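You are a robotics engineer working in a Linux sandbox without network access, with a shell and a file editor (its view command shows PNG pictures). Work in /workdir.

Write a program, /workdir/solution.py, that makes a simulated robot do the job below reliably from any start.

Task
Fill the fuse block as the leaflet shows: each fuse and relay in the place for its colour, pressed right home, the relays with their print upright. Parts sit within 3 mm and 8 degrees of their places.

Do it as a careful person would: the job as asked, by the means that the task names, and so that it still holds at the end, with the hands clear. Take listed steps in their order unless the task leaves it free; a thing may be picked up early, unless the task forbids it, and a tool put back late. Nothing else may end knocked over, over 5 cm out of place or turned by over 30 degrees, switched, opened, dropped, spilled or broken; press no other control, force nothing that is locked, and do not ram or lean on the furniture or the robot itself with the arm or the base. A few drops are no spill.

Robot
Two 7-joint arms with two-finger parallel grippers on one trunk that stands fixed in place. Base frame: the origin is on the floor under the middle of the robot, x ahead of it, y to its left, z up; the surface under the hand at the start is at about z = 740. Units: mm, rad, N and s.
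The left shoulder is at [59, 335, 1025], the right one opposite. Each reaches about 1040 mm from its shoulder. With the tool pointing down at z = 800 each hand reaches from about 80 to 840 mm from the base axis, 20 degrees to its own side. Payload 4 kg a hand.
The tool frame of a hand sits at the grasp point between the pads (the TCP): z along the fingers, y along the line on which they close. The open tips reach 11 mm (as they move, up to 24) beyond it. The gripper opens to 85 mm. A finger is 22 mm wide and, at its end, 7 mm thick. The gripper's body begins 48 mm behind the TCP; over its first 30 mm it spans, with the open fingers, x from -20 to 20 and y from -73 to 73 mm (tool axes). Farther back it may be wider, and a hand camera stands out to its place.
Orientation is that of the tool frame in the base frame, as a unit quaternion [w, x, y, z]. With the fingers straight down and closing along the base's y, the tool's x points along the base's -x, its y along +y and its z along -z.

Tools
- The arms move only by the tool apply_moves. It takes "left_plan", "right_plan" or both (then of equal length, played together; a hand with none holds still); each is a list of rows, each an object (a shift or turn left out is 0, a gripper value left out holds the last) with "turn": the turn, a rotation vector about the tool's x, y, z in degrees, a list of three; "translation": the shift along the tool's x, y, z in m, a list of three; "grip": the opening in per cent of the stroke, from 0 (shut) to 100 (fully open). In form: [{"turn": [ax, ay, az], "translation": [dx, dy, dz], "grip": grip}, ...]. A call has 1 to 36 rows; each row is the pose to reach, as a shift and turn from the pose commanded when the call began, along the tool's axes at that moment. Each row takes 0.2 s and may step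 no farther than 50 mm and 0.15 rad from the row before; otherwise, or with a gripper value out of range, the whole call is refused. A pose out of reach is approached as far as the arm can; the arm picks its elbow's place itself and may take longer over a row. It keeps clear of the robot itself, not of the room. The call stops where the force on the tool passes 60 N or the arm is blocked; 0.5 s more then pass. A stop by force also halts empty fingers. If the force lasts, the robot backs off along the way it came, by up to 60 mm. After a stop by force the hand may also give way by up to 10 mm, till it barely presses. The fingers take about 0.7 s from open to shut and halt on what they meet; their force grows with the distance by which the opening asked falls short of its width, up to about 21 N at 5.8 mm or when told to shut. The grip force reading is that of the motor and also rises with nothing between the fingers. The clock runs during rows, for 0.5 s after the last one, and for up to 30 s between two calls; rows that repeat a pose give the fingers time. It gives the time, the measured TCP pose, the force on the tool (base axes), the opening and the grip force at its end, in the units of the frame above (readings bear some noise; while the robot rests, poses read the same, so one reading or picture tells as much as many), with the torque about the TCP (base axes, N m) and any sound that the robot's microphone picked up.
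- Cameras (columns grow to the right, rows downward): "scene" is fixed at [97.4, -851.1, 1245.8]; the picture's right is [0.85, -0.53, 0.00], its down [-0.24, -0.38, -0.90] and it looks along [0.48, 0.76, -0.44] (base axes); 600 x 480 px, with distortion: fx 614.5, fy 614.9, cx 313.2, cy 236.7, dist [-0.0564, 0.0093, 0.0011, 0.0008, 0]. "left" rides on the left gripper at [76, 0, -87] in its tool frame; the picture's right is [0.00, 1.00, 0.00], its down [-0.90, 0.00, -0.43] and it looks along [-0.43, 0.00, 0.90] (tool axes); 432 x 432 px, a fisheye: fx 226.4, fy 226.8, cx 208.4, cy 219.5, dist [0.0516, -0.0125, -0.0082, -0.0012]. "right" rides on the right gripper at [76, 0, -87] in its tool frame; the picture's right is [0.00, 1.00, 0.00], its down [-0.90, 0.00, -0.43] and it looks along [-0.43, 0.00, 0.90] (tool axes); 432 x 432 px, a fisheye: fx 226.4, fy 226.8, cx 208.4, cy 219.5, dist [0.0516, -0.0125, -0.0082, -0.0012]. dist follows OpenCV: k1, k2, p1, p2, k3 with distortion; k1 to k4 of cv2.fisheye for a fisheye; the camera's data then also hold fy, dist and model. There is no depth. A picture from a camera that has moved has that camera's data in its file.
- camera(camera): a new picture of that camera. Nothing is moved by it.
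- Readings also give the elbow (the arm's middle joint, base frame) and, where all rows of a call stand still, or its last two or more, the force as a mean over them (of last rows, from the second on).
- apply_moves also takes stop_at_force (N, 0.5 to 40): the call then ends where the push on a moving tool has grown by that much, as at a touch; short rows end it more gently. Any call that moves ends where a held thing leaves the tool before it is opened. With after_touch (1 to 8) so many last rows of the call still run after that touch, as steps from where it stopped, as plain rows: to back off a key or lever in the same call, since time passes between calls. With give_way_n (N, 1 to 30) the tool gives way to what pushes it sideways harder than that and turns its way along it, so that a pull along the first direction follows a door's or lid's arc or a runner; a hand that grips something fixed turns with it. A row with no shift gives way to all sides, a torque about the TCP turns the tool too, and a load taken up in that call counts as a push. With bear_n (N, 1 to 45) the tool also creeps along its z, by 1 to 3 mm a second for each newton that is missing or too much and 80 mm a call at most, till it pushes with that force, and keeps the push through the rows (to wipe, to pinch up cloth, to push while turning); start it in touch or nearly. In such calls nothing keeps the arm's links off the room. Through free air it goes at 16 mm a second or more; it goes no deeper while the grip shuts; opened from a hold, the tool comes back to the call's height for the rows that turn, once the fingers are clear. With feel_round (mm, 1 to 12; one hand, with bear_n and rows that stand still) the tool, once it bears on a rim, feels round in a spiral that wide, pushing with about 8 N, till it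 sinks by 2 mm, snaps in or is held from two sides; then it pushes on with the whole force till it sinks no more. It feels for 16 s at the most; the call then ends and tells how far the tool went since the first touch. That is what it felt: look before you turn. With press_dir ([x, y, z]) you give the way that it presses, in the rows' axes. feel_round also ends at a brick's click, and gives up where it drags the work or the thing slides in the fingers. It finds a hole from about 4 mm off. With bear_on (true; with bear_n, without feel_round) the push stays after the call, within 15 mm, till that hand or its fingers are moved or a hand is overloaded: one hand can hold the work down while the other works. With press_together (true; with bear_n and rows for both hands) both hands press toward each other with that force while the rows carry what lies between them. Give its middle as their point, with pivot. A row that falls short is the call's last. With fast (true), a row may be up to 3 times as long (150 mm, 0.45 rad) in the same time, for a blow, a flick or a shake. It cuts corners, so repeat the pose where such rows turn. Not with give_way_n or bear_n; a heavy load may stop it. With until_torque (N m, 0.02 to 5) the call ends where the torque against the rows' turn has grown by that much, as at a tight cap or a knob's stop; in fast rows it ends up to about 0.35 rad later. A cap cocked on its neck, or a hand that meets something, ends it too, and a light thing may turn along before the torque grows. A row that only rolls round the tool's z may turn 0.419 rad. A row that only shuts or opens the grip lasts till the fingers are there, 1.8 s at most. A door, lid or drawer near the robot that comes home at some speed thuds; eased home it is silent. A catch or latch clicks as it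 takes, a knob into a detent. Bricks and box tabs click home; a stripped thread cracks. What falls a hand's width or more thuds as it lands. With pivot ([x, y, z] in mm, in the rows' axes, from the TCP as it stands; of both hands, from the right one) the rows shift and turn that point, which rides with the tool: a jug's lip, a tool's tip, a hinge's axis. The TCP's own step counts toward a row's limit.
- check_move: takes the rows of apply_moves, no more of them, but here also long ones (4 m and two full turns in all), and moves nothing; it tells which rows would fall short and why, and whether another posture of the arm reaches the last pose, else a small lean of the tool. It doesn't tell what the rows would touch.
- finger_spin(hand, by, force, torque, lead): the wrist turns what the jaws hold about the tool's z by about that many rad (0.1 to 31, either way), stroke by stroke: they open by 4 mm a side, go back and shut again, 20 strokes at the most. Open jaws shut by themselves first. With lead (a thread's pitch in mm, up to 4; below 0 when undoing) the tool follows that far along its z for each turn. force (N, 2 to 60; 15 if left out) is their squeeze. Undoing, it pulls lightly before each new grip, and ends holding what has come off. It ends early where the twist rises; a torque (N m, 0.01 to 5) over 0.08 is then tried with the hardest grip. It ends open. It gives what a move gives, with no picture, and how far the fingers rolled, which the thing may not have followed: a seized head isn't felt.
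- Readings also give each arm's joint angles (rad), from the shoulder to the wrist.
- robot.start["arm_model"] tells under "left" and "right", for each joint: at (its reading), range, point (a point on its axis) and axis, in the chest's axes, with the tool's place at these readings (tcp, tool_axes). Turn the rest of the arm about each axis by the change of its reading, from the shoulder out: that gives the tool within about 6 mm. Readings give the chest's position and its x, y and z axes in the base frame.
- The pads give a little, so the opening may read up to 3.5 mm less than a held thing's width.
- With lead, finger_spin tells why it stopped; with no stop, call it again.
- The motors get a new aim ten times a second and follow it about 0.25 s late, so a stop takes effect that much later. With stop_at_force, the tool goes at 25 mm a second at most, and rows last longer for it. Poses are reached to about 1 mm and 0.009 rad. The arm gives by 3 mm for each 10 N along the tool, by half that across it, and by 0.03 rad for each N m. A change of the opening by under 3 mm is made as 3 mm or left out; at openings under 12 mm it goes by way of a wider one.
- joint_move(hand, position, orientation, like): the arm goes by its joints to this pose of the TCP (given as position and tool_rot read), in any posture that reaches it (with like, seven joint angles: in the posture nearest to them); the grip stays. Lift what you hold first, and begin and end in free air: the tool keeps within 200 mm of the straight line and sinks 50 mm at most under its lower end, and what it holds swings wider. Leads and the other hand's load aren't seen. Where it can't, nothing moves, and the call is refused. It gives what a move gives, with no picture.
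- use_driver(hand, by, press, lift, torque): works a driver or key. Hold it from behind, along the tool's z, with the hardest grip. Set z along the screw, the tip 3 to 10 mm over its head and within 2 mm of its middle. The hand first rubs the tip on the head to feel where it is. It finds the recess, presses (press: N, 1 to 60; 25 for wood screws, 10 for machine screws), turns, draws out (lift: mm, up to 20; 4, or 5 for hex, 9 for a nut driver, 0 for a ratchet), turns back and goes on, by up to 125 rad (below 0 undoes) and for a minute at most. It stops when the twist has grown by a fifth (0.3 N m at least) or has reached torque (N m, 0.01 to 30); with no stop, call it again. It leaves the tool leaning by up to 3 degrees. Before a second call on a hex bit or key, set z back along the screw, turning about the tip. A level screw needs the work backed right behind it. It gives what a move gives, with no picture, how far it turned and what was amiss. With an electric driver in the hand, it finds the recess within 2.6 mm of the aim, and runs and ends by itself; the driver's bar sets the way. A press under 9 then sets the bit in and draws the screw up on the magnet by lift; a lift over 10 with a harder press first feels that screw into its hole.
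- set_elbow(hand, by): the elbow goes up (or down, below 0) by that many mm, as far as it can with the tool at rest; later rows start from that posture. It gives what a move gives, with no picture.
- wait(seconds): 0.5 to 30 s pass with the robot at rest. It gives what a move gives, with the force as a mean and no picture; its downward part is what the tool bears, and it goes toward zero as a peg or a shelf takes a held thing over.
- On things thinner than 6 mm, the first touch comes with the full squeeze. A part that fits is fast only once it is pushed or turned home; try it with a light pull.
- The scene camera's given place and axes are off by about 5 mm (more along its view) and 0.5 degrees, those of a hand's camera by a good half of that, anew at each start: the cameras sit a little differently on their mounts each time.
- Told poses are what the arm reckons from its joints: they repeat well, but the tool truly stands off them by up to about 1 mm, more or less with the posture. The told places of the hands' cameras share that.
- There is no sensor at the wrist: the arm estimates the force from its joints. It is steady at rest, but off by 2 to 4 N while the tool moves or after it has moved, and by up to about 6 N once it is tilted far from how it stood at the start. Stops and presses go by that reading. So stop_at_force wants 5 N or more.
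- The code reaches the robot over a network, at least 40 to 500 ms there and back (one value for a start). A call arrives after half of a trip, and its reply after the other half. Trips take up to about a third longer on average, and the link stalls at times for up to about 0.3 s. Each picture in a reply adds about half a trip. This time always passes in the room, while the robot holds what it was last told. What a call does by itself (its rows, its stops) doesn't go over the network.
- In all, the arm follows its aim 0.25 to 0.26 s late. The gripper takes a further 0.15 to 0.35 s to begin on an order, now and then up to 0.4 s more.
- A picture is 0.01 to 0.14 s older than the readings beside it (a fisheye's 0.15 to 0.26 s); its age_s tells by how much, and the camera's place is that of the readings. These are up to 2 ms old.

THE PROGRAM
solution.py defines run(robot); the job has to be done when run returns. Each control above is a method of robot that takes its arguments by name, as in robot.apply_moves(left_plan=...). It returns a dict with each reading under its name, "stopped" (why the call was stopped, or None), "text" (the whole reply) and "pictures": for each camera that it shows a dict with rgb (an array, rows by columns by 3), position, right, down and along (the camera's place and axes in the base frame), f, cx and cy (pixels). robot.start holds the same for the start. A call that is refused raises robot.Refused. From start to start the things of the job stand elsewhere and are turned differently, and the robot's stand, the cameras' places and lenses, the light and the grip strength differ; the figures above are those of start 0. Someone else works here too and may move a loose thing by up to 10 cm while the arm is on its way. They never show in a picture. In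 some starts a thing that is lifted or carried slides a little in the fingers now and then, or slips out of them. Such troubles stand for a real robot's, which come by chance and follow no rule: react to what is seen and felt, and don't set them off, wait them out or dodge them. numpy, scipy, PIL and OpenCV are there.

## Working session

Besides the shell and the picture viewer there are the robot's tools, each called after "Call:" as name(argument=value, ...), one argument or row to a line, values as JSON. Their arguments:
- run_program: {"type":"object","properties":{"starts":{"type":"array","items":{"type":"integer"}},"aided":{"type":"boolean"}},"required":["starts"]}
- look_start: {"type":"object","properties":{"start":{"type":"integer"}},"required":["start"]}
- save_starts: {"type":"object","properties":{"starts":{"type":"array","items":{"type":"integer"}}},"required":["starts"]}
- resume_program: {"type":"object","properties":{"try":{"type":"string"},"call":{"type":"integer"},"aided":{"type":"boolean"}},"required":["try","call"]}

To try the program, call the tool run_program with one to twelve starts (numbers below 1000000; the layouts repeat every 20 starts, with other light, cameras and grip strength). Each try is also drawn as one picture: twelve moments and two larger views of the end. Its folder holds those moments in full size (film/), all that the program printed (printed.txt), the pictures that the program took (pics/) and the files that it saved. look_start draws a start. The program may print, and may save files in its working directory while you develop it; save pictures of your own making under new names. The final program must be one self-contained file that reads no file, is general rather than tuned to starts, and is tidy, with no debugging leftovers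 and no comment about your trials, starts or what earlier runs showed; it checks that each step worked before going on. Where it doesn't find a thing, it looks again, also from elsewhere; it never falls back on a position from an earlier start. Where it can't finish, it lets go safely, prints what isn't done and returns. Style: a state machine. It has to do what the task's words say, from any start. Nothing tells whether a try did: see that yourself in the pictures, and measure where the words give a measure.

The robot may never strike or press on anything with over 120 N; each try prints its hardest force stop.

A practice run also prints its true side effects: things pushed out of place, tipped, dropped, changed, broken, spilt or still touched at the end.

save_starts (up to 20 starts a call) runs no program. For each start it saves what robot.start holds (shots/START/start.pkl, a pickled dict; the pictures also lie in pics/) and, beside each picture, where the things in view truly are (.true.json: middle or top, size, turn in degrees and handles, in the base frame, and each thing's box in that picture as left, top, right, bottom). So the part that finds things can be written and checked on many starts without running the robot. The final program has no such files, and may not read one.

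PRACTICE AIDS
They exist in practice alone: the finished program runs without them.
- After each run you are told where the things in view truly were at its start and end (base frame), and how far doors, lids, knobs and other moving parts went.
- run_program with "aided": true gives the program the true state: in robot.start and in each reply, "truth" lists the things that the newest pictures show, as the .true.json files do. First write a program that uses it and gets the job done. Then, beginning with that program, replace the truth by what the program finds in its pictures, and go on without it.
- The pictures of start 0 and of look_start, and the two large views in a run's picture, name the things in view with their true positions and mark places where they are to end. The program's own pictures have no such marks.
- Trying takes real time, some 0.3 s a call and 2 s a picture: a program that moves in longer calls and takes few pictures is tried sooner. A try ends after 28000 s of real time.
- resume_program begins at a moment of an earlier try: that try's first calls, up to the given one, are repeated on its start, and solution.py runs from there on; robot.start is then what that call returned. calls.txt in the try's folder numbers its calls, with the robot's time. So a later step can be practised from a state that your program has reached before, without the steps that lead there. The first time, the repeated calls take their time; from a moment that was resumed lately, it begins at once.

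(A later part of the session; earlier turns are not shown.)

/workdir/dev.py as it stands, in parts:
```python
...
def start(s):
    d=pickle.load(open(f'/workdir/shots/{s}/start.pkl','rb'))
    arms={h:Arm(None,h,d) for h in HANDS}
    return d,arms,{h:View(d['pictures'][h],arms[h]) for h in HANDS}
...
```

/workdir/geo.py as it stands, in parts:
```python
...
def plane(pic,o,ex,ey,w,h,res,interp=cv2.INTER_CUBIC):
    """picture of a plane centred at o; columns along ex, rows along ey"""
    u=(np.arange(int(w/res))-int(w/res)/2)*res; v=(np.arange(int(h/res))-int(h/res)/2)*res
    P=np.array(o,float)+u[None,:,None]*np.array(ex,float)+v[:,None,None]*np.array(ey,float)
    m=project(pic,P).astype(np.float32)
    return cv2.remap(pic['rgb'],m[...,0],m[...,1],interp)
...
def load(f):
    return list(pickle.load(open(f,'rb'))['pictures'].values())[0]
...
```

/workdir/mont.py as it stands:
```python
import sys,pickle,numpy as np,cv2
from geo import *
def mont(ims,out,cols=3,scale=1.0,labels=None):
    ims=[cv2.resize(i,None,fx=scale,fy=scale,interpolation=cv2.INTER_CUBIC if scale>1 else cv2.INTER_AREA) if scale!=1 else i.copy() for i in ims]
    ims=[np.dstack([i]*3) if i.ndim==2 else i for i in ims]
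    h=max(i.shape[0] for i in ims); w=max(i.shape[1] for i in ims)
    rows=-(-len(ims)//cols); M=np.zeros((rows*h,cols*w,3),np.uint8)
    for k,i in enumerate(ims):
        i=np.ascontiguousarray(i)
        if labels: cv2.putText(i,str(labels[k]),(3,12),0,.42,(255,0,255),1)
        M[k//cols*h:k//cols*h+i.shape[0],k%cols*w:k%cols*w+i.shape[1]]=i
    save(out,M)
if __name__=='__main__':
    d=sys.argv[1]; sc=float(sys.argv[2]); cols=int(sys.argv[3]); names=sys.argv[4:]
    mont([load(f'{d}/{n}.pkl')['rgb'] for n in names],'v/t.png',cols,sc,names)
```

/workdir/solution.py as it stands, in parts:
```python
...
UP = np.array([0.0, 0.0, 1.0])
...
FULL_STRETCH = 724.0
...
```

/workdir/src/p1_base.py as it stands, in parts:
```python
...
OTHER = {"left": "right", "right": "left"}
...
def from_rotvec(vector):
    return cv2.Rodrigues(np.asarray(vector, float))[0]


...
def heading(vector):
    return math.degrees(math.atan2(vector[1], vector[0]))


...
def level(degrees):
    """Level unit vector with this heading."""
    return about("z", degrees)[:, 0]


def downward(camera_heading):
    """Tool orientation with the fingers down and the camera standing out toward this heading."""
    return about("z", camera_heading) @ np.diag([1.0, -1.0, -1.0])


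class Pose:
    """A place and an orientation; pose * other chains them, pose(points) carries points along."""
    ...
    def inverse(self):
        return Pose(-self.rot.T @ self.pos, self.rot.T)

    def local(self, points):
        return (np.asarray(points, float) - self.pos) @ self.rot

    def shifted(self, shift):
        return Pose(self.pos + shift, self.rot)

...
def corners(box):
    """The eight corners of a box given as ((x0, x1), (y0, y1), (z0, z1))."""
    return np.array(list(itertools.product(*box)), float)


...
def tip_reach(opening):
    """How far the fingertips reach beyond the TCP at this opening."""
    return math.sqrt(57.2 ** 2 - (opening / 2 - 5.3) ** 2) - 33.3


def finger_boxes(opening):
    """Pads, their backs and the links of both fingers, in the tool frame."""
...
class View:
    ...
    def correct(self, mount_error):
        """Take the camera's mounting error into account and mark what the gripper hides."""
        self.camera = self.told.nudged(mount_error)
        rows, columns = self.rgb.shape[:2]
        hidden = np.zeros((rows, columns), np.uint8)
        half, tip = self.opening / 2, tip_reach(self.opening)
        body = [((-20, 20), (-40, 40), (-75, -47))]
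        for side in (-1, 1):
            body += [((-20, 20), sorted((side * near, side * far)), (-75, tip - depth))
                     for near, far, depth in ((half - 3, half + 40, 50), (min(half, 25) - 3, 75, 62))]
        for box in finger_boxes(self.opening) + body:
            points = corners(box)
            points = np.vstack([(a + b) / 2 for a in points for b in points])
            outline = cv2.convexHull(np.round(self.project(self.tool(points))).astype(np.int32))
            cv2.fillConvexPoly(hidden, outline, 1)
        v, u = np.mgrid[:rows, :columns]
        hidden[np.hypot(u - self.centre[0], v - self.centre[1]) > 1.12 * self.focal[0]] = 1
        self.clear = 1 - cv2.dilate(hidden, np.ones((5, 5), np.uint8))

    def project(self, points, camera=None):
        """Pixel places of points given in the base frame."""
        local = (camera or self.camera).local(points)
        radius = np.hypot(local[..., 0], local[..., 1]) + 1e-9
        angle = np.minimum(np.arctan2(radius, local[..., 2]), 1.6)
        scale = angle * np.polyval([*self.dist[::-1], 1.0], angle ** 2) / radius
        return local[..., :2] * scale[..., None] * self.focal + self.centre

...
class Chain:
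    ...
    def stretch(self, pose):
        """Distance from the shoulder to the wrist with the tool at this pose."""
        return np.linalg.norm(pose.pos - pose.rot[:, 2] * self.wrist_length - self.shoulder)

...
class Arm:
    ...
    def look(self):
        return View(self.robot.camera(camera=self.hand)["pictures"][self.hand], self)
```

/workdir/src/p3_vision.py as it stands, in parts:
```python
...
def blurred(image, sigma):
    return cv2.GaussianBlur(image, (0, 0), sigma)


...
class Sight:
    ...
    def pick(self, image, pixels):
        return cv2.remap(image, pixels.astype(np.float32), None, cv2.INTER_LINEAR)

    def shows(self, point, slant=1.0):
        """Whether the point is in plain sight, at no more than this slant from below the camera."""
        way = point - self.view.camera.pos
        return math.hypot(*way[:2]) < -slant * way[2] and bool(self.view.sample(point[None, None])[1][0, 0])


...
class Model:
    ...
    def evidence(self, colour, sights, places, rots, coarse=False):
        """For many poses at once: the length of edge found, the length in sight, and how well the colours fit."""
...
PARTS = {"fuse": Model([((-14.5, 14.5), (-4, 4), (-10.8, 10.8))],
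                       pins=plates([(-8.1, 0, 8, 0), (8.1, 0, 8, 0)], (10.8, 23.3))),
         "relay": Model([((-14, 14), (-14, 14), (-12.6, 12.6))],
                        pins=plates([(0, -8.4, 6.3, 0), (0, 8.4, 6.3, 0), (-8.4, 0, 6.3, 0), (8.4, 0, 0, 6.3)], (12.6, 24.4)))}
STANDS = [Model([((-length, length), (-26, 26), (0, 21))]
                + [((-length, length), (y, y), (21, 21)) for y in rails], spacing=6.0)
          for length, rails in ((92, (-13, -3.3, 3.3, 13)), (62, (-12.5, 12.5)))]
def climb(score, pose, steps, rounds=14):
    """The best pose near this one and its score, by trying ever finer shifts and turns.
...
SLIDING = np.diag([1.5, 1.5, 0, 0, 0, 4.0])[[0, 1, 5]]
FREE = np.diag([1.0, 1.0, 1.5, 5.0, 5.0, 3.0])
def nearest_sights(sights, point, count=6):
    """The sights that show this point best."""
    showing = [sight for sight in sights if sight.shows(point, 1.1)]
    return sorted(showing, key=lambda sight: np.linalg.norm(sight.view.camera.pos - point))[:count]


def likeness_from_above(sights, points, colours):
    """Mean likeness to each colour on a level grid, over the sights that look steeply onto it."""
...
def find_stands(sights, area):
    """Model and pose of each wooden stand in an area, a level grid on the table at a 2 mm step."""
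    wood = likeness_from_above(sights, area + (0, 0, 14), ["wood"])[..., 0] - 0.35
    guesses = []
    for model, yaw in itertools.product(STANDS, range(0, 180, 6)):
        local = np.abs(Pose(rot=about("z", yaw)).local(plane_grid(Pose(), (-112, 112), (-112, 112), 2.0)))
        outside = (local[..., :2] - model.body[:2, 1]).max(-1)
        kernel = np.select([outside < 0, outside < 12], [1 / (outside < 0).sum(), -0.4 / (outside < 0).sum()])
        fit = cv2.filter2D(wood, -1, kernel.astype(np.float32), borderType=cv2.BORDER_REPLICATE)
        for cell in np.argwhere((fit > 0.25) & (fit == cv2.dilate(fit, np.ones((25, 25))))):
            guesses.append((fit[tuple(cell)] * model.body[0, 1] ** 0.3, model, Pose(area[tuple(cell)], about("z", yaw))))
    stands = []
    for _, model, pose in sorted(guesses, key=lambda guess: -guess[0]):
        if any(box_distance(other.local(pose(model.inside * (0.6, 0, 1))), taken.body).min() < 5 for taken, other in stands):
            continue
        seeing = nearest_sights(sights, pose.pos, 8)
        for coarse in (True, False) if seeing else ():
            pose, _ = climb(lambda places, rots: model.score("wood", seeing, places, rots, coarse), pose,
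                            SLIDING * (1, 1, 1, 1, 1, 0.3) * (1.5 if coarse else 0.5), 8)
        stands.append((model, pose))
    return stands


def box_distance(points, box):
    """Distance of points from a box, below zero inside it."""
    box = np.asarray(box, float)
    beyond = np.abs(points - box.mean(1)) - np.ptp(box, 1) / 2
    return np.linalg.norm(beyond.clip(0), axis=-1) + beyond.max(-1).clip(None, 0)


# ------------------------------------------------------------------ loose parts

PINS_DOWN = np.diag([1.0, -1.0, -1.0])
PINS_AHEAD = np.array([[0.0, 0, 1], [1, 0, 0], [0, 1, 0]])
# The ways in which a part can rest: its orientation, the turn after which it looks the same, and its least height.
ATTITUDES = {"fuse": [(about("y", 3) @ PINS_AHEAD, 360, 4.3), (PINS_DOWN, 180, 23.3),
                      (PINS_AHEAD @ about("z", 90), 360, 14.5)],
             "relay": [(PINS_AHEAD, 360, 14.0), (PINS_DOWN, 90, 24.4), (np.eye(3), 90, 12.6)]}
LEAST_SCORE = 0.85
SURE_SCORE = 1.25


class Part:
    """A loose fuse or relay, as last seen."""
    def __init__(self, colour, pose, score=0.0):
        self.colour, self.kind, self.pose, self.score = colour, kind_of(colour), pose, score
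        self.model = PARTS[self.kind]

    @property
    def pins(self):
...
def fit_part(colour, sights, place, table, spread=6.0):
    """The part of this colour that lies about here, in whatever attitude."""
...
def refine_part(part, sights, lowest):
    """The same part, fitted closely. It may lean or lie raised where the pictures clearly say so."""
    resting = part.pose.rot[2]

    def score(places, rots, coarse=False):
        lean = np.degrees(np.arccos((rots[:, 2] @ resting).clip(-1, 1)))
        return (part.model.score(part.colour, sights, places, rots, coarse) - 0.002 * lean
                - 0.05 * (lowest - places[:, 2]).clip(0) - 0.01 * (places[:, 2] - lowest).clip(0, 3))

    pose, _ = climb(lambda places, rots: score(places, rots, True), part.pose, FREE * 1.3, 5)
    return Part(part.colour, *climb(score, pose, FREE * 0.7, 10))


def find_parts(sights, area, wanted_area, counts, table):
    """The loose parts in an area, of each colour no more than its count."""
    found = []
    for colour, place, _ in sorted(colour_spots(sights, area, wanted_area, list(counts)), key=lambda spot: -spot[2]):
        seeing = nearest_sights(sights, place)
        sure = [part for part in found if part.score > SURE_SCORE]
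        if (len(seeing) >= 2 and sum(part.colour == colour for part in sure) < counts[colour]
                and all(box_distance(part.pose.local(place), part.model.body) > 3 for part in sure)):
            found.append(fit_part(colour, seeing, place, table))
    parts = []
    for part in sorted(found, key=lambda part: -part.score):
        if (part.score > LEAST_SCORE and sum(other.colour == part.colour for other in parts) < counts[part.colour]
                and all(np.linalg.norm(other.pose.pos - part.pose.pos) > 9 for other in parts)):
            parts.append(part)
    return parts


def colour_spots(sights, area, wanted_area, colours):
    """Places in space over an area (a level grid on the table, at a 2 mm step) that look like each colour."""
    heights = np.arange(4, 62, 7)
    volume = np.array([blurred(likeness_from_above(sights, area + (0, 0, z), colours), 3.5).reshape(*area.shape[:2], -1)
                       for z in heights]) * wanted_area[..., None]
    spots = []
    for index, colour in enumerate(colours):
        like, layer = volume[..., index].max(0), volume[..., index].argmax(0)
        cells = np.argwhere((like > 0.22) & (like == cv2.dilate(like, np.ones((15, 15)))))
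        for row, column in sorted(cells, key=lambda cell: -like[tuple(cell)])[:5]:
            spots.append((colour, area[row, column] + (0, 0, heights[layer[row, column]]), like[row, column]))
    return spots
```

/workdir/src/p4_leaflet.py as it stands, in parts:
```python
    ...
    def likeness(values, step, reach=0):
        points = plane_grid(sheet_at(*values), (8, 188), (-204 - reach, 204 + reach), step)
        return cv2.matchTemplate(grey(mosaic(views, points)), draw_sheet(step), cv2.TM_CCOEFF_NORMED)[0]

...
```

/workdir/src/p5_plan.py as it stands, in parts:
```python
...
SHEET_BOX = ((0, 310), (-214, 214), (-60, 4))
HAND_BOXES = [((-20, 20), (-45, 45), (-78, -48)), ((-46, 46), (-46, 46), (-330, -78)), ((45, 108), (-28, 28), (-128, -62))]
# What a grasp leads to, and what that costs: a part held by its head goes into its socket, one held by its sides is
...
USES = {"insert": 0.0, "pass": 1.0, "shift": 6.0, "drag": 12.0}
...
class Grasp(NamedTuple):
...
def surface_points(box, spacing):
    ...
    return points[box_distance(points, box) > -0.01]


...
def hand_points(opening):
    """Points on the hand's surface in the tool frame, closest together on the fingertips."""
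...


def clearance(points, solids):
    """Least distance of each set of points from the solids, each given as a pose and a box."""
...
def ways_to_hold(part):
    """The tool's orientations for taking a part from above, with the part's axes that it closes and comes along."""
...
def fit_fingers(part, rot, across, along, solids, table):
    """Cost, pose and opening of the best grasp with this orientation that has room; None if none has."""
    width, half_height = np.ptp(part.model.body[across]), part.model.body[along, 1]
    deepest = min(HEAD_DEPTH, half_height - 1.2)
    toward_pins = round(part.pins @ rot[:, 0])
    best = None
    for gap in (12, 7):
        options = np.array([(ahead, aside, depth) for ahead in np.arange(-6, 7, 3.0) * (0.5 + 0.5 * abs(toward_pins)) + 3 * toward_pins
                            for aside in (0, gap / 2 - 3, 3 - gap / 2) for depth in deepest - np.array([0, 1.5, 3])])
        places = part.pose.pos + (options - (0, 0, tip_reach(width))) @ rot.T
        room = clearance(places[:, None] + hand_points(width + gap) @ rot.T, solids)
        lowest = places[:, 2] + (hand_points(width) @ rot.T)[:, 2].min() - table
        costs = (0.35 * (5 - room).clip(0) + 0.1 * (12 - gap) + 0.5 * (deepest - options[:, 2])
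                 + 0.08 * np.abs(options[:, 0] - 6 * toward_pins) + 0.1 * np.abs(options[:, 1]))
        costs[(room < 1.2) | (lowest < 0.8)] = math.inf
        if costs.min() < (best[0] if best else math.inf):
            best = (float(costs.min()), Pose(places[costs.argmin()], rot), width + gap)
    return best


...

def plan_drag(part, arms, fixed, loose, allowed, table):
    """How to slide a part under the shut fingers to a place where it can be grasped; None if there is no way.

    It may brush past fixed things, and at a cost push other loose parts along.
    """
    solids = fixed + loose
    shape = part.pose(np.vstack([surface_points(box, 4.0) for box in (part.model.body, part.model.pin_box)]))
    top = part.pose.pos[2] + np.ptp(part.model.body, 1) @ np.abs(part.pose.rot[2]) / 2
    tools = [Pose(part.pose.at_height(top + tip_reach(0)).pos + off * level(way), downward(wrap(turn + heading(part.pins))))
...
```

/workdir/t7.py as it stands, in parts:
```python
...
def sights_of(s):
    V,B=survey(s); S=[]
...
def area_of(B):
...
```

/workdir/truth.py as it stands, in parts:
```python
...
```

View /workdir/v/t.png

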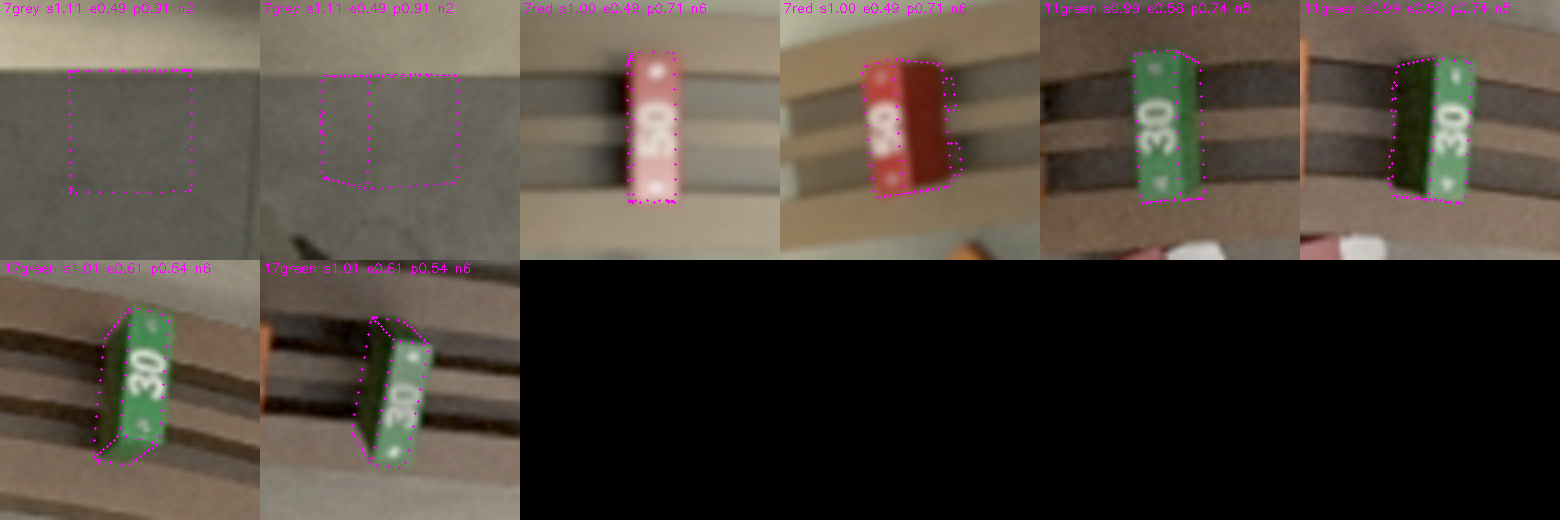

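```bash
cd /workdir && mv src/p6_job.py.txt src/p6_job.py && python3 - <<'E'
s=open('src/p1_base.py').read()
old=s[s.index("        rows, columns = self.rgb.shape[:2]"):s.index("    def project(self")]
new='''        v, u = np.indices(self.rgb.shape[:2])
        self.clear = (np.hypot(u - self.centre[0], v - self.centre[1]) < 1.11 * self.focal[0]).astype(np.uint8)
        half, tip = self.opening / 2, tip_reach(self.opening)
        body = [((-20, 20), (-40, 40), (-75, -47))]
        for side in (-1, 1):
            body += [((-20, 20), sorted((side * near, side * far)), (-75, tip - depth))
                     for near, far, depth in ((half - 3, half + 40, 50), (min(half, 25) - 3, 75, 62))]
        self.cover(self.tool, finger_boxes(self.opening) + body)

    def cover(self, pose, boxes):
        """Mark what these boxes hide."""
        hidden = np.zeros_like(self.clear)
        for box in boxes:
            points = corners(box)
            points = np.vstack([(a + b) / 2 for a in points for b in points])
            cv2.fillConvexPoly(hidden, cv2.convexHull(np.round(self.project(pose(points))).astype(np.int32)), 1)
        self.clear[cv2.dilate(hidden, np.ones((5, 5), np.uint8)) > 0] = 0

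'''
s=s.replace(old,new)
open('src/p1_base.py','w').write(s)

s=open('src/p3_vision.py').read()
s=s.replace("LEAST_SCORE = 0.85\nSURE_SCORE = 1.25\n",'LEAST_SCORE = {"fuse": 0.65, "relay": 0.85}\nSURE_SCORE = 1.15\n')
s=s.replace('''    return Part(part.colour, *climb(score, pose, FREE * 0.7, 10))
''','''    pose, best = climb(score, pose, FREE * 0.7, 10)
    return Part(part.colour, pose, best - 0.8 * np.mean([sight.around(part.colour, pose.pos) for sight in sights]))


def confirm_part(part, sights, table):
    """The part as these sights show it, at or close to its known place; None if it isn't there."""
    lowest = table + min(ATTITUDES[part.kind], key=lambda way: np.abs(np.abs(way[0][2]) - np.abs(part.pose.rot[2])).sum())[2]
    seen = refine_part(part, sights, lowest)
    if seen.score < max(0.8 * part.score, SURE_SCORE) or np.linalg.norm(seen.pose.pos - part.pose.pos) > 3:
        seen = max(seen, fit_part(part.colour, sights, part.pose.pos, table, 9), key=lambda option: option.score)
    return seen if seen.score > LEAST_SCORE[part.kind] else None


def fit_held(part, tool, held, sights):
    """A held part's pose in the tool's frame. Between the pads it can only have slid and turned in their plane."""
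    def score(places, rots, coarse=False):
        slid = np.linalg.norm(places - (tool * held).pos, axis=1)
        return part.model.score(part.colour, sights, places, rots, coarse) - 0.01 * slid

    x, y, z = tool.rot.T
    steps = np.array([[*x, 0, 0, 0], [*z, 0, 0, 0], [0, 0, 0, *3 * y]])
    pose, _ = climb(lambda places, rots: score(places, rots, True), tool * held, 2.5 * steps, 8)
    return tool.inverse() * climb(score, pose, 0.7 * steps, 10)[0]
''')
s=s.replace('''    def shows(self, point, slant=1.0):''','''    def around(self, colour, point):
        """How like the colour the picture is in a ring just outside a part at this point."""
        radius = 26 * self.view.focal[0] / np.linalg.norm(point - self.view.camera.pos)
        ring = self.view.project(point) + radius * np.array([level(turn)[:2] for turn in range(0, 360, 15)])
        return float(self.pick(self.likeness[colour], ring[None]).mean())

    def shows(self, point, slant=1.0):''')
s=s.replace("part.score > LEAST_SCORE and sum","part.score > LEAST_SCORE[part.kind]\n                and sum")
old=s[s.index("    volume = np.array([blurred("):s.index("    spots = []")]
new='''    layers = (likeness_from_above(sights, area + (0, 0, z), colours) for z in heights)
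    volume = np.array([blurred(layer, 3.5) - blurred(layer, 14) for layer in layers])
    volume = volume.reshape(len(heights), *area.shape[:2], -1) * wanted_area[..., None]
'''
s=s.replace(old,new).replace("(like > 0.22)","(like > 0.17)").replace("-like[tuple(cell)])[:5]","-like[tuple(cell)])[:6]")
open('src/p3_vision.py','w').write(s)

s=open('src/p6_job.py').read()
s=s.replace('''        return self.survey if self.sheet else functools.wraps(self.read_leaflet)(lambda: self.read_leaflet(views))

    def read_leaflet(self, views):
        arm = self.arms["right"]
''','''        self.block_views = views
        return self.survey if self.sheet else self.read_leaflet

    def read_leaflet(self):
        arm, views = self.arms["right"], list(self.block_views)
''').replace("        views = list(views)\n","")
s=s.replace("self.block = self.sheet = None","self.block = self.sheet = self.block_views = None")
s=s.replace("self.working(OTHER[self.holder.hand]) if False else ","")
s=s.replace('''        sights = [self.sight(view) for view in (arm.look(), *others)]
        self.held = fit_held(self.part, arm, self.held, sights)
''','''        place = (arm.pose * self.held).pos
        for view in others:
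            nearer = np.sign(arm.pose.local(view.camera.pos)[1])
            view.cover(arm.pose, [box for box in finger_boxes(arm.opening) if nearer * sum(box[1]) > 0])
        self.held = fit_held(self.part, arm.pose, self.held, [self.sight(view) for view in (arm.look(), *others)])
''').replace("        place = (arm.pose * self.held).pos\n","")
open('src/p6_job.py','w').write(s)
E
cat > rec.py <<'E'


# ---- development recorder
import pickle, time, traceback, copy
np.set_printoptions(precision=1, suppress=True, linewidth=200)
def _strip(r):
    r = dict(r)
    if 'pictures' in r:
        r['pictures'] = {c: {k: v for k, v in p.items() if k != 'rgb'} for c, p in r['pictures'].items()}
    r.pop('text', None)
    return r
NOTES = []
def note(*a):
    NOTES.append(' '.join(str(x) for x in a))
def _plain(x):
    if isinstance(x, Pose): return ('Pose', x.pos, x.rot)
    if isinstance(x, Part): return ('Part', x.colour, _plain(x.pose), x.score)
    if isinstance(x, Model): return ('Stand', STANDS.index(x))
    if isinstance(x, Arm): return ('Arm', x.hand)
    if isinstance(x, Grasp): return ('Grasp', *[_plain(v) for v in x])
    if isinstance(x, View): return None
    if isinstance(x, (list, tuple)): return ['L' if isinstance(x, list) else 'T'] + [_plain(v) for v in x]
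    if isinstance(x, dict): return {k: _plain(v) for k, v in x.items()}
    return x
class Rec:
    def __init__(s, robot):
        s.r = robot; s.Refused = robot.Refused; s.start = robot.start; s.log = [('start', {}, _strip(robot.start))]; s.t = 0; s.n = 0; s.time = 0; s.states = []
    def __getattr__(s, name):
        def call(**kw):
            t = time.time(); s.n += 1
            try:
                r = getattr(s.r, name)(**kw)
            except s.Refused as e:
                s.log.append((name, kw, {'refused': str(e)})); note(f'   [{s.n}] REFUSED', name, e); raise
            s.t += time.time() - t; s.time = r.get('time', s.time)
            s.log.append((name, kw, _strip(r)))
            if name != 'camera':
                h = kw.get('hand') or ('left' if 'left_plan' in kw else 'right')
                odd = [f'{k}={v}' for k, v in r.items() if not k.startswith(('left', 'right', 'chest', 'stop', 'time', 'text', 'truth', 'pictures'))]
                note(f'   [{s.n}]', name[:5], h[0], len(kw.get(h + '_plan', [])), *[k for k in kw if k in ('bear_n', 'stop_at_force')], 't', r['time'], 'p', r[h + '_position'], 'F', r[h + '_contact_force'], 'op', r[h + '_opening'],
                     'q', [round(x, 2) for x in r[h + '_joint angles']], (r['stopped'] or '')[:130], *odd)
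            else:
                note(f'   [{s.n}] camera', kw['camera'])
            return r
        return call
_STATES = 'find_block calibrate read_leaflet survey search choose approach pick drag lay_down hand_over show inspect insert press verify check_all recover finish'.split()
def _wrap(name):
    f = getattr(Job, name)
    @functools.wraps(f)
    def g(self):
        snap = {k: _plain(v) for k, v in vars(self).items() if k not in ('readings', 'arms', 'robot')}
        snap['arms'] = {h: (a.mount_error, _plain(a.aim), a.table, a.front) for h, a in self.arms.items()}
        REC.states.append((name, REC.n, snap))
        what = ''
        if self.part: what = f'{self.part.colour} s{self.socket} at {self.part.pose.pos} pins {np.round(self.part.pins*10)} sc {self.part.score:.2f}'
        if name in ('approach', 'pick', 'drag'): what += f' {self.grasp.use} {self.grasp.hand} cost {self.grasp.cost:.1f} op {self.grasp.opening} h {heading(self.grasp.tool.rot[:,0]):.0f}'
        if self.holder: what += f' held {self.held.pos} {np.round(self.held.rot[:,2]*57)}'
        note(f'{name} t{REC.time} n{REC.n}', what if name not in ('choose',) else '')
        try:
            return f(self)
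        except Trouble as e:
            note('TROUBLE', e); raise
    setattr(Job, name, g)
for _n in _STATES:
    if hasattr(Job, _n): _wrap(_n)
_run = run
def run(robot):
    global REC
    REC = rec = Rec(robot); t = time.time(); c = time.process_time()
    try:
        _run(rec)
    except Exception:
        print(traceback.format_exc()[-900:]); note(traceback.format_exc())
    finally:
        pickle.dump(rec.log, open('log.pkl', 'wb')); pickle.dump(rec.states, open('states.pkl', 'wb')); open('notes.txt', 'w').write('\n'.join(NOTES))
        print('calls', rec.n, 'sim', rec.time, 'real', round(time.time() - t), 'cpu', round(time.process_time() - c))
E
cat > t12.py <<'E'
from dev import *
C=pickle.load(open('calib.pkl','rb'))
class R: pass
def job_of(s):
    r=R(); r.start=pickle.load(open(f'shots/{s}/start.pkl','rb')); j=Job(r)
    P,st,sh=pickle.load(open(f'v/world{s}.pkl','rb'))
    j.block=Pose(*C[s]['left'][:2]); j.sheet=Pose(*sh); j.stands=[(STANDS[k],Pose(p,r)) for k,p,r in st]; j.parts=[Part(c,Pose(p,r),sc) for c,p,r,sc in P]
    j.todo=list(zip([2, 8, 0, 10, 3, 7, 4, 9, 1, 11, 6, 12, 5, 13],[c for c in ('yellow','green','orange','red','blue','grey','white') for _ in (0,1)]))
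    return j
if __name__=='__main__':
  for s in map(int,sys.argv[1:]):
    j=job_of(s); out=[]; t0=time.time()
    while j.todo:
        n=j.choose()
        if n!=j.approach: out.append('NONE '+j.todo[0][1]); j.todo.pop(0); continue
        g=j.grasp; base=USES[g.use]
        out.append(f"{j.part.colour[0]}:{g.use[0]}{g.hand[0]}"+(f'{g.cost-base:.1f}' if g.cost-base>1.2 else '')+(f'{(g.toward.pos-g.tool.pos)[:2].round()}' if g.use=='drag' else ''))
        if g.use=='drag': j.part.pose=j.part.pose.shifted(g.toward.pos-g.tool.pos); continue
        j.parts.remove(j.part); j.todo.remove((j.socket,j.part.colour)); j.filled[j.socket]=j.part.colour
    print(s,round(time.time()-t0),' '.join(out),flush=True)
E
export OMP_NUM_THREADS=1 OPENBLAS_NUM_THREADS=1; python3 t12.py $(seq 0 9) > v/a.txt 2>&1 & python3 t12.py $(seq 10 19) > v/b.txt 2>&1; wait; cat v/a.txt v/b.txt
```

```text
0 6 y:il y:pl g:il g:pl2.3 o:il o:pl r:pl r:pl b:pl b:dl1.5[ -0. 120.] b:pl g:sr g:dr[-0. 80.] g:sr w:sr w:dr[16.  1.] w:pr
1 4 y:pl y:pl1.3 g:pl g:pl o:il o:pl r:pl r:dl[ -8. -14.] r:pl b:pl b:pl g:pr g:dr[ -0. -32.] g:pr w:pr w:pr
2 6 y:pl y:pl g:il g:pl o:il o:dl[-14.   8.] o:pl r:il r:pl b:il b:pl g:ir g:dr[-28. -48.] g:pr w:pr w:pr
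3 5 y:pl y:pl g:il g:pl o:pl o:dl1.3[  0. 104.] o:pl r:pl r:dl[30. 65.] r:pl b:pl b:pl g:pr g:pr w:pl w:dr[-15. -19.] w:pr
4 5 y:pr y:pl g:pl g:dl4.9[ -0. 152.] g:pl o:il o:pl r:pl r:pl3.2 b:pl b:dl[-28.  16.] b:pl g:sr2.6 g:dr[-21.  12.] g:sr w:sr w:sr
5 3 y:pl y:dl[16. -0.] y:pl g:pl g:pl o:pl o:pl r:pl r:pl b:pl b:pl1.6 g:pr g:pr w:ir w:pr
6 5 y:il y:pl g:pl g:dl[ 0. 32.] g:pl o:il o:pl r:pl r:pl1.4 b:pl b:dl[ 0. 96.] b:pl g:ir g:sr1.3 w:pr w:dr[-12. -21.] w:pr
7 3 y:pr y:pl g:pl g:pl o:pr o:dl[-0. 88.] o:pl r:il r:pl b:il b:pl1.3 g:ir g:pr w:pr w:dr[-28.  92.] w:pr
8 3 y:pl y:pr g:il g:pl o:pl o:dl[-28.  16.] o:pl r:pl r:pl b:pl b:pl g:sr g:dr[32.  1.] g:sr w:ir w:sr1.7
9 1 y:pr y:pl g:il g:sl o:il o:il r:sl r:pl b:sl b:pl g:pr g:pr w:ir w:pr
10 4 y:il y:pl g:pl g:pl1.9 o:pl o:dl[-14.  -8.] o:pl r:il r:pl3.3 b:il b:pl g:sr g:sr w:ir w:dr[  1. -16.] w:pr
no blue fuse is known that can be taken
11 4 y:pl y:pl g:il g:pl o:il o:pl r:pl r:dl2.3[  0. 144.] r:pl b:pl NONE blue g:pr g:dr[ -6. -31.] g:pr w:pr w:dr[ 10. -13.] w:pr
no green fuse is known that can be taken
12 6 y:pl y:pr g:pl NONE green o:il o:pl r:pl1.5 r:dl1.5[-20.  35.] r:pl b:pl b:pl2.1 g:ir g:sr w:sr w:dr[-5. 32.] w:pl
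13 5 y:pr y:pl g:sl g:sl1.4 o:il o:pl2.3 r:sl r:dl[-20. -35.] r:pl b:pl b:pl g:pr g:pr1.6 w:dr[ 0. 32.] w:pr w:dr[ 0. 80.] w:pr
14 6 y:pl y:pl g:il g:dl3.0[-152.   -0.] g:pl o:il o:pl r:pl r:dl[21. 12.] r:pl b:pl b:dl[-0. 24.] b:pl g:pr g:pr1.3 w:pr w:pr
15 4 y:pl y:pl g:pl1.5 g:dl[-0. 56.] g:pl o:pl o:pl r:sl r:dl[-16.  -0.] r:pl b:pl b:pl g:pr g:pr w:pr w:dr[15. 28.] w:pr
16 1 y:pl y:pl g:il g:pl o:il o:il r:pl r:pl b:pl b:pl g:sr g:sr w:ir w:pr1.6
17 3 y:pl y:pl g:il g:pl o:il o:pl r:il r:sl2.9 b:pl b:pl g:pr g:dr2.1[ 8. 14.] g:pr w:sr w:dr[24. -1.] w:pr
18 4 y:pr y:pl g:il g:pl o:pl o:dl4.4[  0. 112.] o:pl r:pl r:pr b:pl b:dl[ 0. 72.] b:pl g:sr g:dr[-14.   8.] g:sr w:pl1.5 w:pr
19 4 y:pr y:dl2.0[  0. 160.] y:pl g:pl g:pl o:pr o:pl r:il r:dl[-32.   0.] r:pl b:il b:pl g:ir g:pr w:ir w:pr
```

```bash
cd /workdir && cat > t13.py <<'E'
from t12 import *
def plan_pic(j,drags=(),k=0.8):
    im=np.full((int(480*k),int(1060*k),3),235,'uint8')
    f=lambda p:np.round(np.stack([(580-j.block.local(p)[...,1])*k,(240-j.block.local(p)[...,0])*k],-1)).astype(np.int32)
    def box(pose,b,c,fill=True):
        h=cv2.convexHull(f(pose(corners(b))))
        cv2.fillConvexPoly(im,h,c) if fill else cv2.polylines(im,[h],True,c)
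    for b in BLOCK_BOXES[::-1]: box(j.block,b,(90,90,90))
    box(j.sheet,SHEET_BOX,(150,150,200),False)
    for m,p in j.stands: box(p,m.body,(190,150,110))
    for p in j.parts:
        box(p.pose,p.model.pin_box,(170,170,170)); box(p.pose,p.model.body,COL[p.colour])
    for g in drags: cv2.arrowedLine(im,tuple(f(g.tool.pos)),tuple(f(g.toward.pos)),(255,0,255),1,tipLength=.1)
    return im
if __name__=='__main__':
  ims=[]
  for s in map(int,sys.argv[1:]):
    j=job_of(s); D=[]
    while j.todo:
        n=j.choose()
        if n!=j.approach: j.todo.pop(0); continue
        g=j.grasp
        if g.use=='drag': D.append(g); j.part.pose=j.part.pose.shifted(g.toward.pos-g.tool.pos); continue
        j.parts.remove(j.part); j.todo.remove((j.socket,j.part.colour)); j.filled[j.socket]=j.part.colour
    ims.append(plan_pic(job_of(s),D))
  mont(ims,'v/t.png',2,1,sys.argv[1:])
E
python3 t13.py 11 12 4 18 14 19 3 7
```

```text
no blue fuse is known that can be taken
no green fuse is known that can be taken
```

View /workdir/v/t.png

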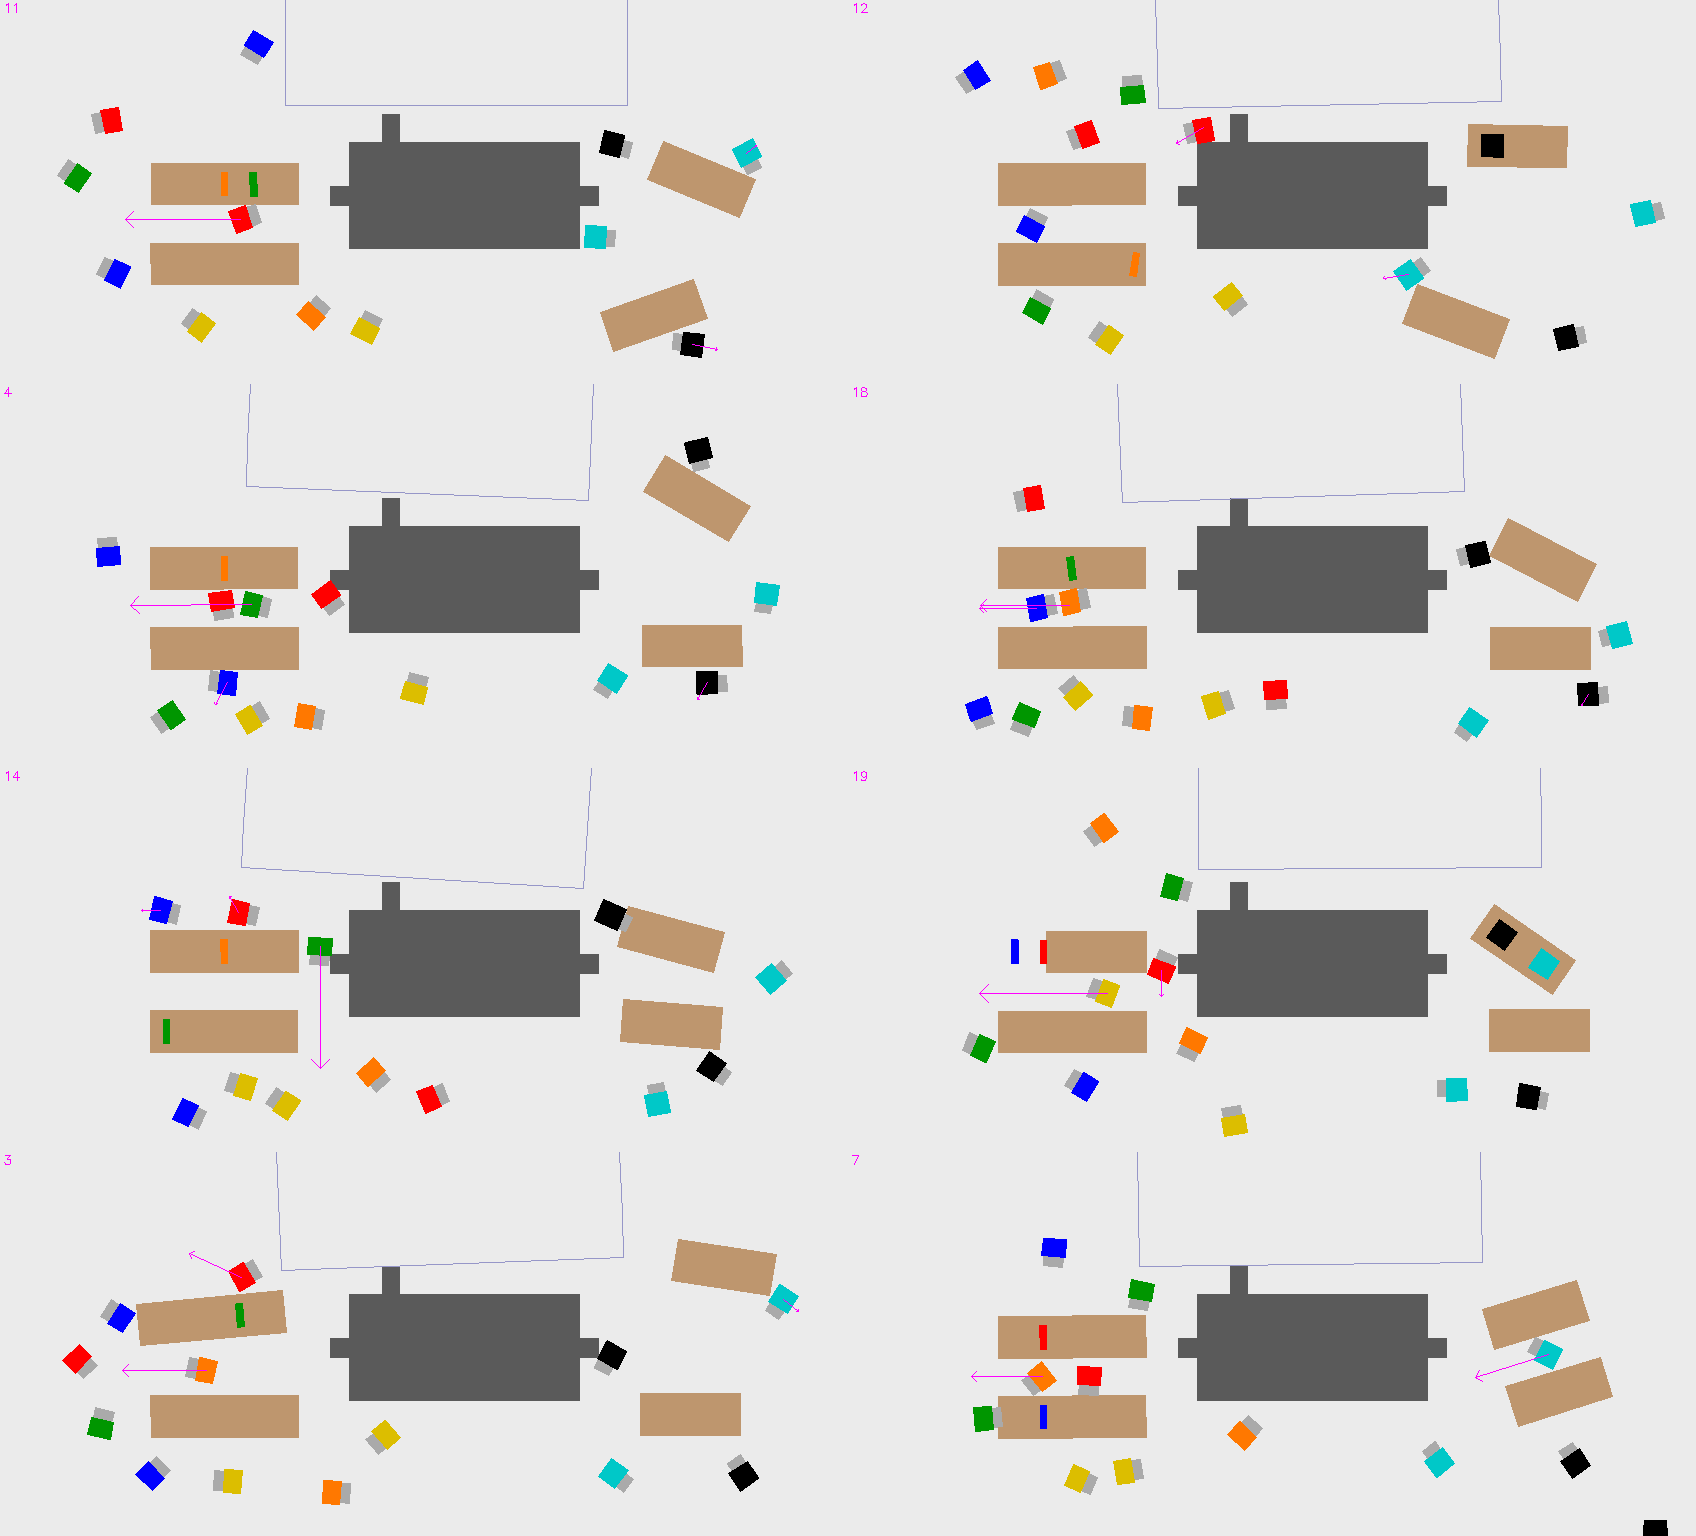

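```bash
cd /workdir && python3 - <<'E'
s=open('src/p3_vision.py').read()
old=s[s.index("        seeing = nearest_sights(sights, pose.pos, 8)"):s.index("def box_distance")]
new='''        seeing = nearest_sights(sights, pose.pos, 8)
        if seeing:
            stands.append(fit_stand(model, pose, seeing))
    return stands


def fit_stand(model, pose, sights):
    """Model and pose of the stand that lies about here; its edges tell which of the two kinds it is."""
    def settled(model, pose, size):
        return climb(lambda places, rots: model.score("wood", sights, places, rots, size > 1), pose,
                     SLIDING * (1, 1, 1, 1, 1, 0.3) * size, 8)[0]

    pose = settled(model, pose, 1.5)
    places = pose(np.outer(np.arange(-40, 41, 2), (1, 0, 0)))
    found, shown = np.array([each.evidence("wood", sights, places, np.tile(pose.rot, (len(places), 1, 1)))[:2]
                             for each in STANDS]).transpose(1, 0, 2)
    kind, index = np.unravel_index(np.argmax(found - 0.25 * shown), found.shape)
    return STANDS[kind], settled(STANDS[kind], Pose(places[index], pose.rot), 0.5)


'''
s=s.replace(old,new)
open('src/p3_vision.py','w').write(s)

s=open('src/p5_plan.py').read()
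old=s[s.index("def plan_drag("):]
new='''def fingers_on_top(part, solids):
    """The tool's pose with the shut fingers on top of a part; it leans where it has no room upright."""
    top = part.pose.pos + UP * (np.ptp(part.model.body, 1) @ np.abs(part.pose.rot[2]) / 2)
    leans = [np.zeros(3)] + [0.35 * level(way) for way in range(0, 360, 45)]
    tools, costs = [], []
    for lean, turn in itertools.product(leans, range(0, 360, 90)):
        rot = from_rotvec(lean) @ downward(heading(part.pins) + turn)
        points = hand_points(0) @ rot.T
        contact = points[points[:, 2] < points[:, 2].min() + 1].mean(0)
        for off in [np.zeros(3)] + [4 * level(way) for way in range(0, 360, 90)]:
            tools.append(Pose(top + off - contact, rot))
            costs.append(3 * lean.any() + 0.8 * off.any() + abs(heading(rot[:, 0])) / 400)
    rooms = clearance(np.array([tool(hand_points(0)) for tool in tools]), solids)
    return tools[np.argmin(costs - np.minimum(rooms, 5) + 10 * (rooms < 1))]


def has_room(part, solids):
    """Whether the part could be taken with room to spare, and with its pins toward the camera if it lies."""
    return any(clearance(Pose(part.pose.pos - rot[:, 2] * tip_reach(30), rot)(hand_points(part.size[across] + 12)), solids) > 6
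               for rot, across, _ in ways_to_hold(part) if part.pins @ rot[:, 0] > -0.5)


def plan_drag(part, arms, fixed, loose, allowed):
    """How to slide a part under the shut fingers to a place where it can be grasped; None if there is no way.

    It may brush past fixed things, and at a cost push other loose parts along.
    """
    shape = part.pose(np.vstack([surface_points(box, 4.0) for box in (part.model.body, part.model.pin_box)]))
    tool = fingers_on_top(part, fixed + loose)
    hand = min(arms, key=lambda hand: arms[hand].chain.stretch(tool))
    guide = heading(min(fixed, key=lambda solid: clearance(shape, [solid]))[0].rot[:, 0])
    drags = []
    for way in (level(guide + turn) for turn in range(0, 360, 30)):
        shifts = np.arange(0, 177, 8)[:, None] * way
        brush, push = (np.minimum(clearance(shape + shifts[:, None], some), 0) for some in (fixed, loose))
        blocked = (brush < brush[0] - 1.5) | (clearance(tool(hand_points(0)) + shifts[:, None], fixed) < 0.5)
        for index in range(2, int(np.argmax([*blocked, True]))):
            moved, end = Part(part.colour, part.pose.shifted(shifts[index])), tool.shifted(shifts[index])
            if not allowed(moved.pose.pos) or arms[hand].chain.stretch(end.shifted(UP * 45)) > FULL_STRETCH:
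                break
            if brush[index] == 0 and has_room(moved, fixed + loose):
                cost = USES["drag"] + index / 10 - brush[:index].min() + 3 * (push[:index].min() < push[0] - 1)
                drags.append(Grasp(cost, "drag", hand, tool, 0.0, end))
                break
    return min(drags, key=lambda drag: drag.cost, default=None)
'''
s=s.replace(old,new).replace("width, half_height = np.ptp(part.model.body[across]), part.model.body[along, 1]","width, half_height = part.size[across], part.size[along] / 2").replace("(np.ptp(part.model.body, 1) @ np.abs","(part.size @ np.abs")
s=s.replace('''HAND_BOXES = [((-20, 20), (-45, 45), (-78, -48)), ((-46, 46), (-46, 46), (-330, -78)), ((45, 108), (-28, 28), (-128, -62))]''',
'''HAND_BOXES = [((-20, 20), (-45, 45), (-78, -48)), ((-45, 45), (-30, 30), (-330, -78)),
              ((-30, 30), (-45, 45), (-330, -78)), ((45, 108), (-28, 28), (-128, -62))]''')
open('src/p5_plan.py','w').write(s)
s=open('src/p3_vision.py').read()
s=s.replace('''        self.model = PARTS[self.kind]
''','''        self.model = PARTS[self.kind]
        self.size = np.ptp(self.model.body, 1)
''')
open('src/p3_vision.py','w').write(s)
s=open('src/p6_job.py').read()
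s=s.replace("WORK_AREA[0][0] + 35, self.table)","WORK_AREA[0][0] + 35)").replace("np.ptp(self.part.model.body[across])","self.part.size[across]").replace("np.ptp(self.part.model.body[1])","self.part.size[1]")
open('src/p6_job.py','w').write(s)
E
cat > t14.py <<'E'
from t7 import *
for s in map(int,sys.argv[1:]):
    S,B=sights_of(s); S=S[6:20]+S[22:]; A,W=area_of(B); st=find_stands(S,A)
    P,old,sh=pickle.load(open(f'v/world{s}.pkl','rb'))
    print(s,[(STANDS.index(m),k,round(np.linalg.norm(p.pos-q),1)) for (m,p),(k,q,r) in zip(st,old)],flush=True)
    pickle.dump((P,[(STANDS.index(m),p.pos,p.rot) for m,p in st],sh),open(f'v/world{s}.pkl','wb'))
E
export OMP_NUM_THREADS=1 OPENBLAS_NUM_THREADS=1; python3 t14.py $(seq 0 9) > v/a.txt 2>&1 & python3 t14.py $(seq 10 19) > v/b.txt 2>&1; wait; cat v/a.txt v/b.txt | sed 's/np.float64//g';  python3 t12.py 11 12 19 3
```

```text
0 [(1, 1, (0.0)), (1, 1, (0.0)), (0, 0, (0.0)), (0, 0, (0.0))]
1 [(0, 0, (0.0)), (1, 1, (0.0)), (1, 1, (0.0)), (0, 0, (0.0))]
2 [(0, 0, (0.0)), (1, 1, (0.0)), (1, 1, (0.0)), (0, 0, (0.0))]
3 [(0, 0, (0.0)), (1, 1, (0.0)), (1, 1, (0.0)), (0, 0, (0.0))]
4 [(0, 0, (0.0)), (1, 1, (0.0)), (1, 1, (0.0)), (0, 0, (0.0))]
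5 [(0, 0, (0.0)), (0, 0, (0.0)), (1, 1, (0.1)), (1, 1, (0.0))]
6 [(0, 0, (0.1)), (0, 0, (0.0)), (1, 1, (0.0)), (1, 1, (0.0))]
7 [(1, 1, (0.0)), (1, 1, (0.0)), (0, 0, (0.0)), (0, 0, (0.0))]
8 [(0, 0, (0.0)), (1, 1, (0.0)), (0, 0, (0.0)), (1, 1, (0.0))]
9 [(1, 1, (0.0)), (0, 0, (0.0)), (0, 0, (0.0)), (1, 1, (0.0))]
10 [(1, 1, (0.0)), (0, 0, (0.0)), (0, 0, (0.0)), (1, 1, (0.0))]
11 [(0, 0, (0.0)), (1, 1, (0.0)), (1, 1, (0.0)), (0, 0, (0.0))]
12 [(0, 0, (0.0)), (1, 1, (0.0)), (0, 0, (0.0)), (1, 1, (0.0))]
13 [(0, 0, (0.1)), (1, 1, (0.0)), (0, 0, (0.0)), (1, 1, (0.0))]
14 [(1, 1, (0.0)), (1, 1, (0.0)), (0, 0, (0.0)), (0, 0, (0.0))]
15 [(0, 0, (0.0)), (0, 0, (0.0)), (1, 1, (0.0)), (1, 1, (0.0))]
16 [(1, 1, (0.0)), (0, 0, (0.0)), (0, 0, (0.0)), (1, 1, (0.1))]
17 [(0, 0, (0.0)), (1, 1, (0.0)), (1, 1, (0.0)), (0, 0, (0.1))]
18 [(0, 0, (0.0)), (1, 1, (0.0)), (1, 1, (0.0)), (0, 0, (0.0))]
19 [(0, 0, (0.0)), (1, 1, (0.0)), (0, 1, (30.0)), (1, 1, (0.0))]
11 5 y:pl y:pl g:il g:pl o:il o:pl r:pl r:dl2.3[  0. 144.] r:pl b:pl b:dl[16. 28.] b:pl g:pr g:dr[ -6. -31.] g:pr w:pr w:dr[ 10. -13.] w:pr
12 7 y:pl y:pr g:pl g:dl[-21.  12.] g:pl1.3 o:il o:pl r:pl1.5 r:dl1.5[-20.  35.] r:pl b:pl b:pl2.1 g:ir g:sr w:sr w:dr[-5. 32.] w:pl
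19 5 y:pr y:dl2.1[  0. 168.] y:pl g:pl g:pl o:pr o:pl r:il r:dl[-32.   0.] r:pl b:il b:pl g:ir g:pr w:ir w:pr
3 6 y:pl y:pl g:il g:pl o:pl o:dl1.3[  0. 104.] o:pl r:pl r:dl[30. 65.] r:pl b:pl b:pl g:pr g:pr w:pl w:dr[-15. -19.] w:pr
```

```bash
cd /workdir && python3 - <<'E'
s=open('rec.py').read()
s=s.replace("        REC.states.append(","        if REC.time > LIMIT and name != 'finish': raise RuntimeError('dev time limit')\n        REC.states.append(")
s=s.replace("NOTES = []","NOTES = []\nLIMIT = 420")
open('rec.py','w').write(s)
E
cat > build.sh <<'E'
#!/bin/bash
# usage: build.sh [sim time limit]   (dev build with recorder);  build.sh final
cd /workdir
if [ "$1" = final ]; then cat src/p*.py > solution.py; else cat src/p*.py rec.py | sed "s/^LIMIT = .*/LIMIT = ${1:-2500}/" > solution.py; fi
python3 -m py_compile solution.py && wc -l solution.py; python3 -m pyflakes solution.py 2>/dev/null | head
E
chmod +x build.sh; ./build.sh 420
```

```text
1646 solution.py
```

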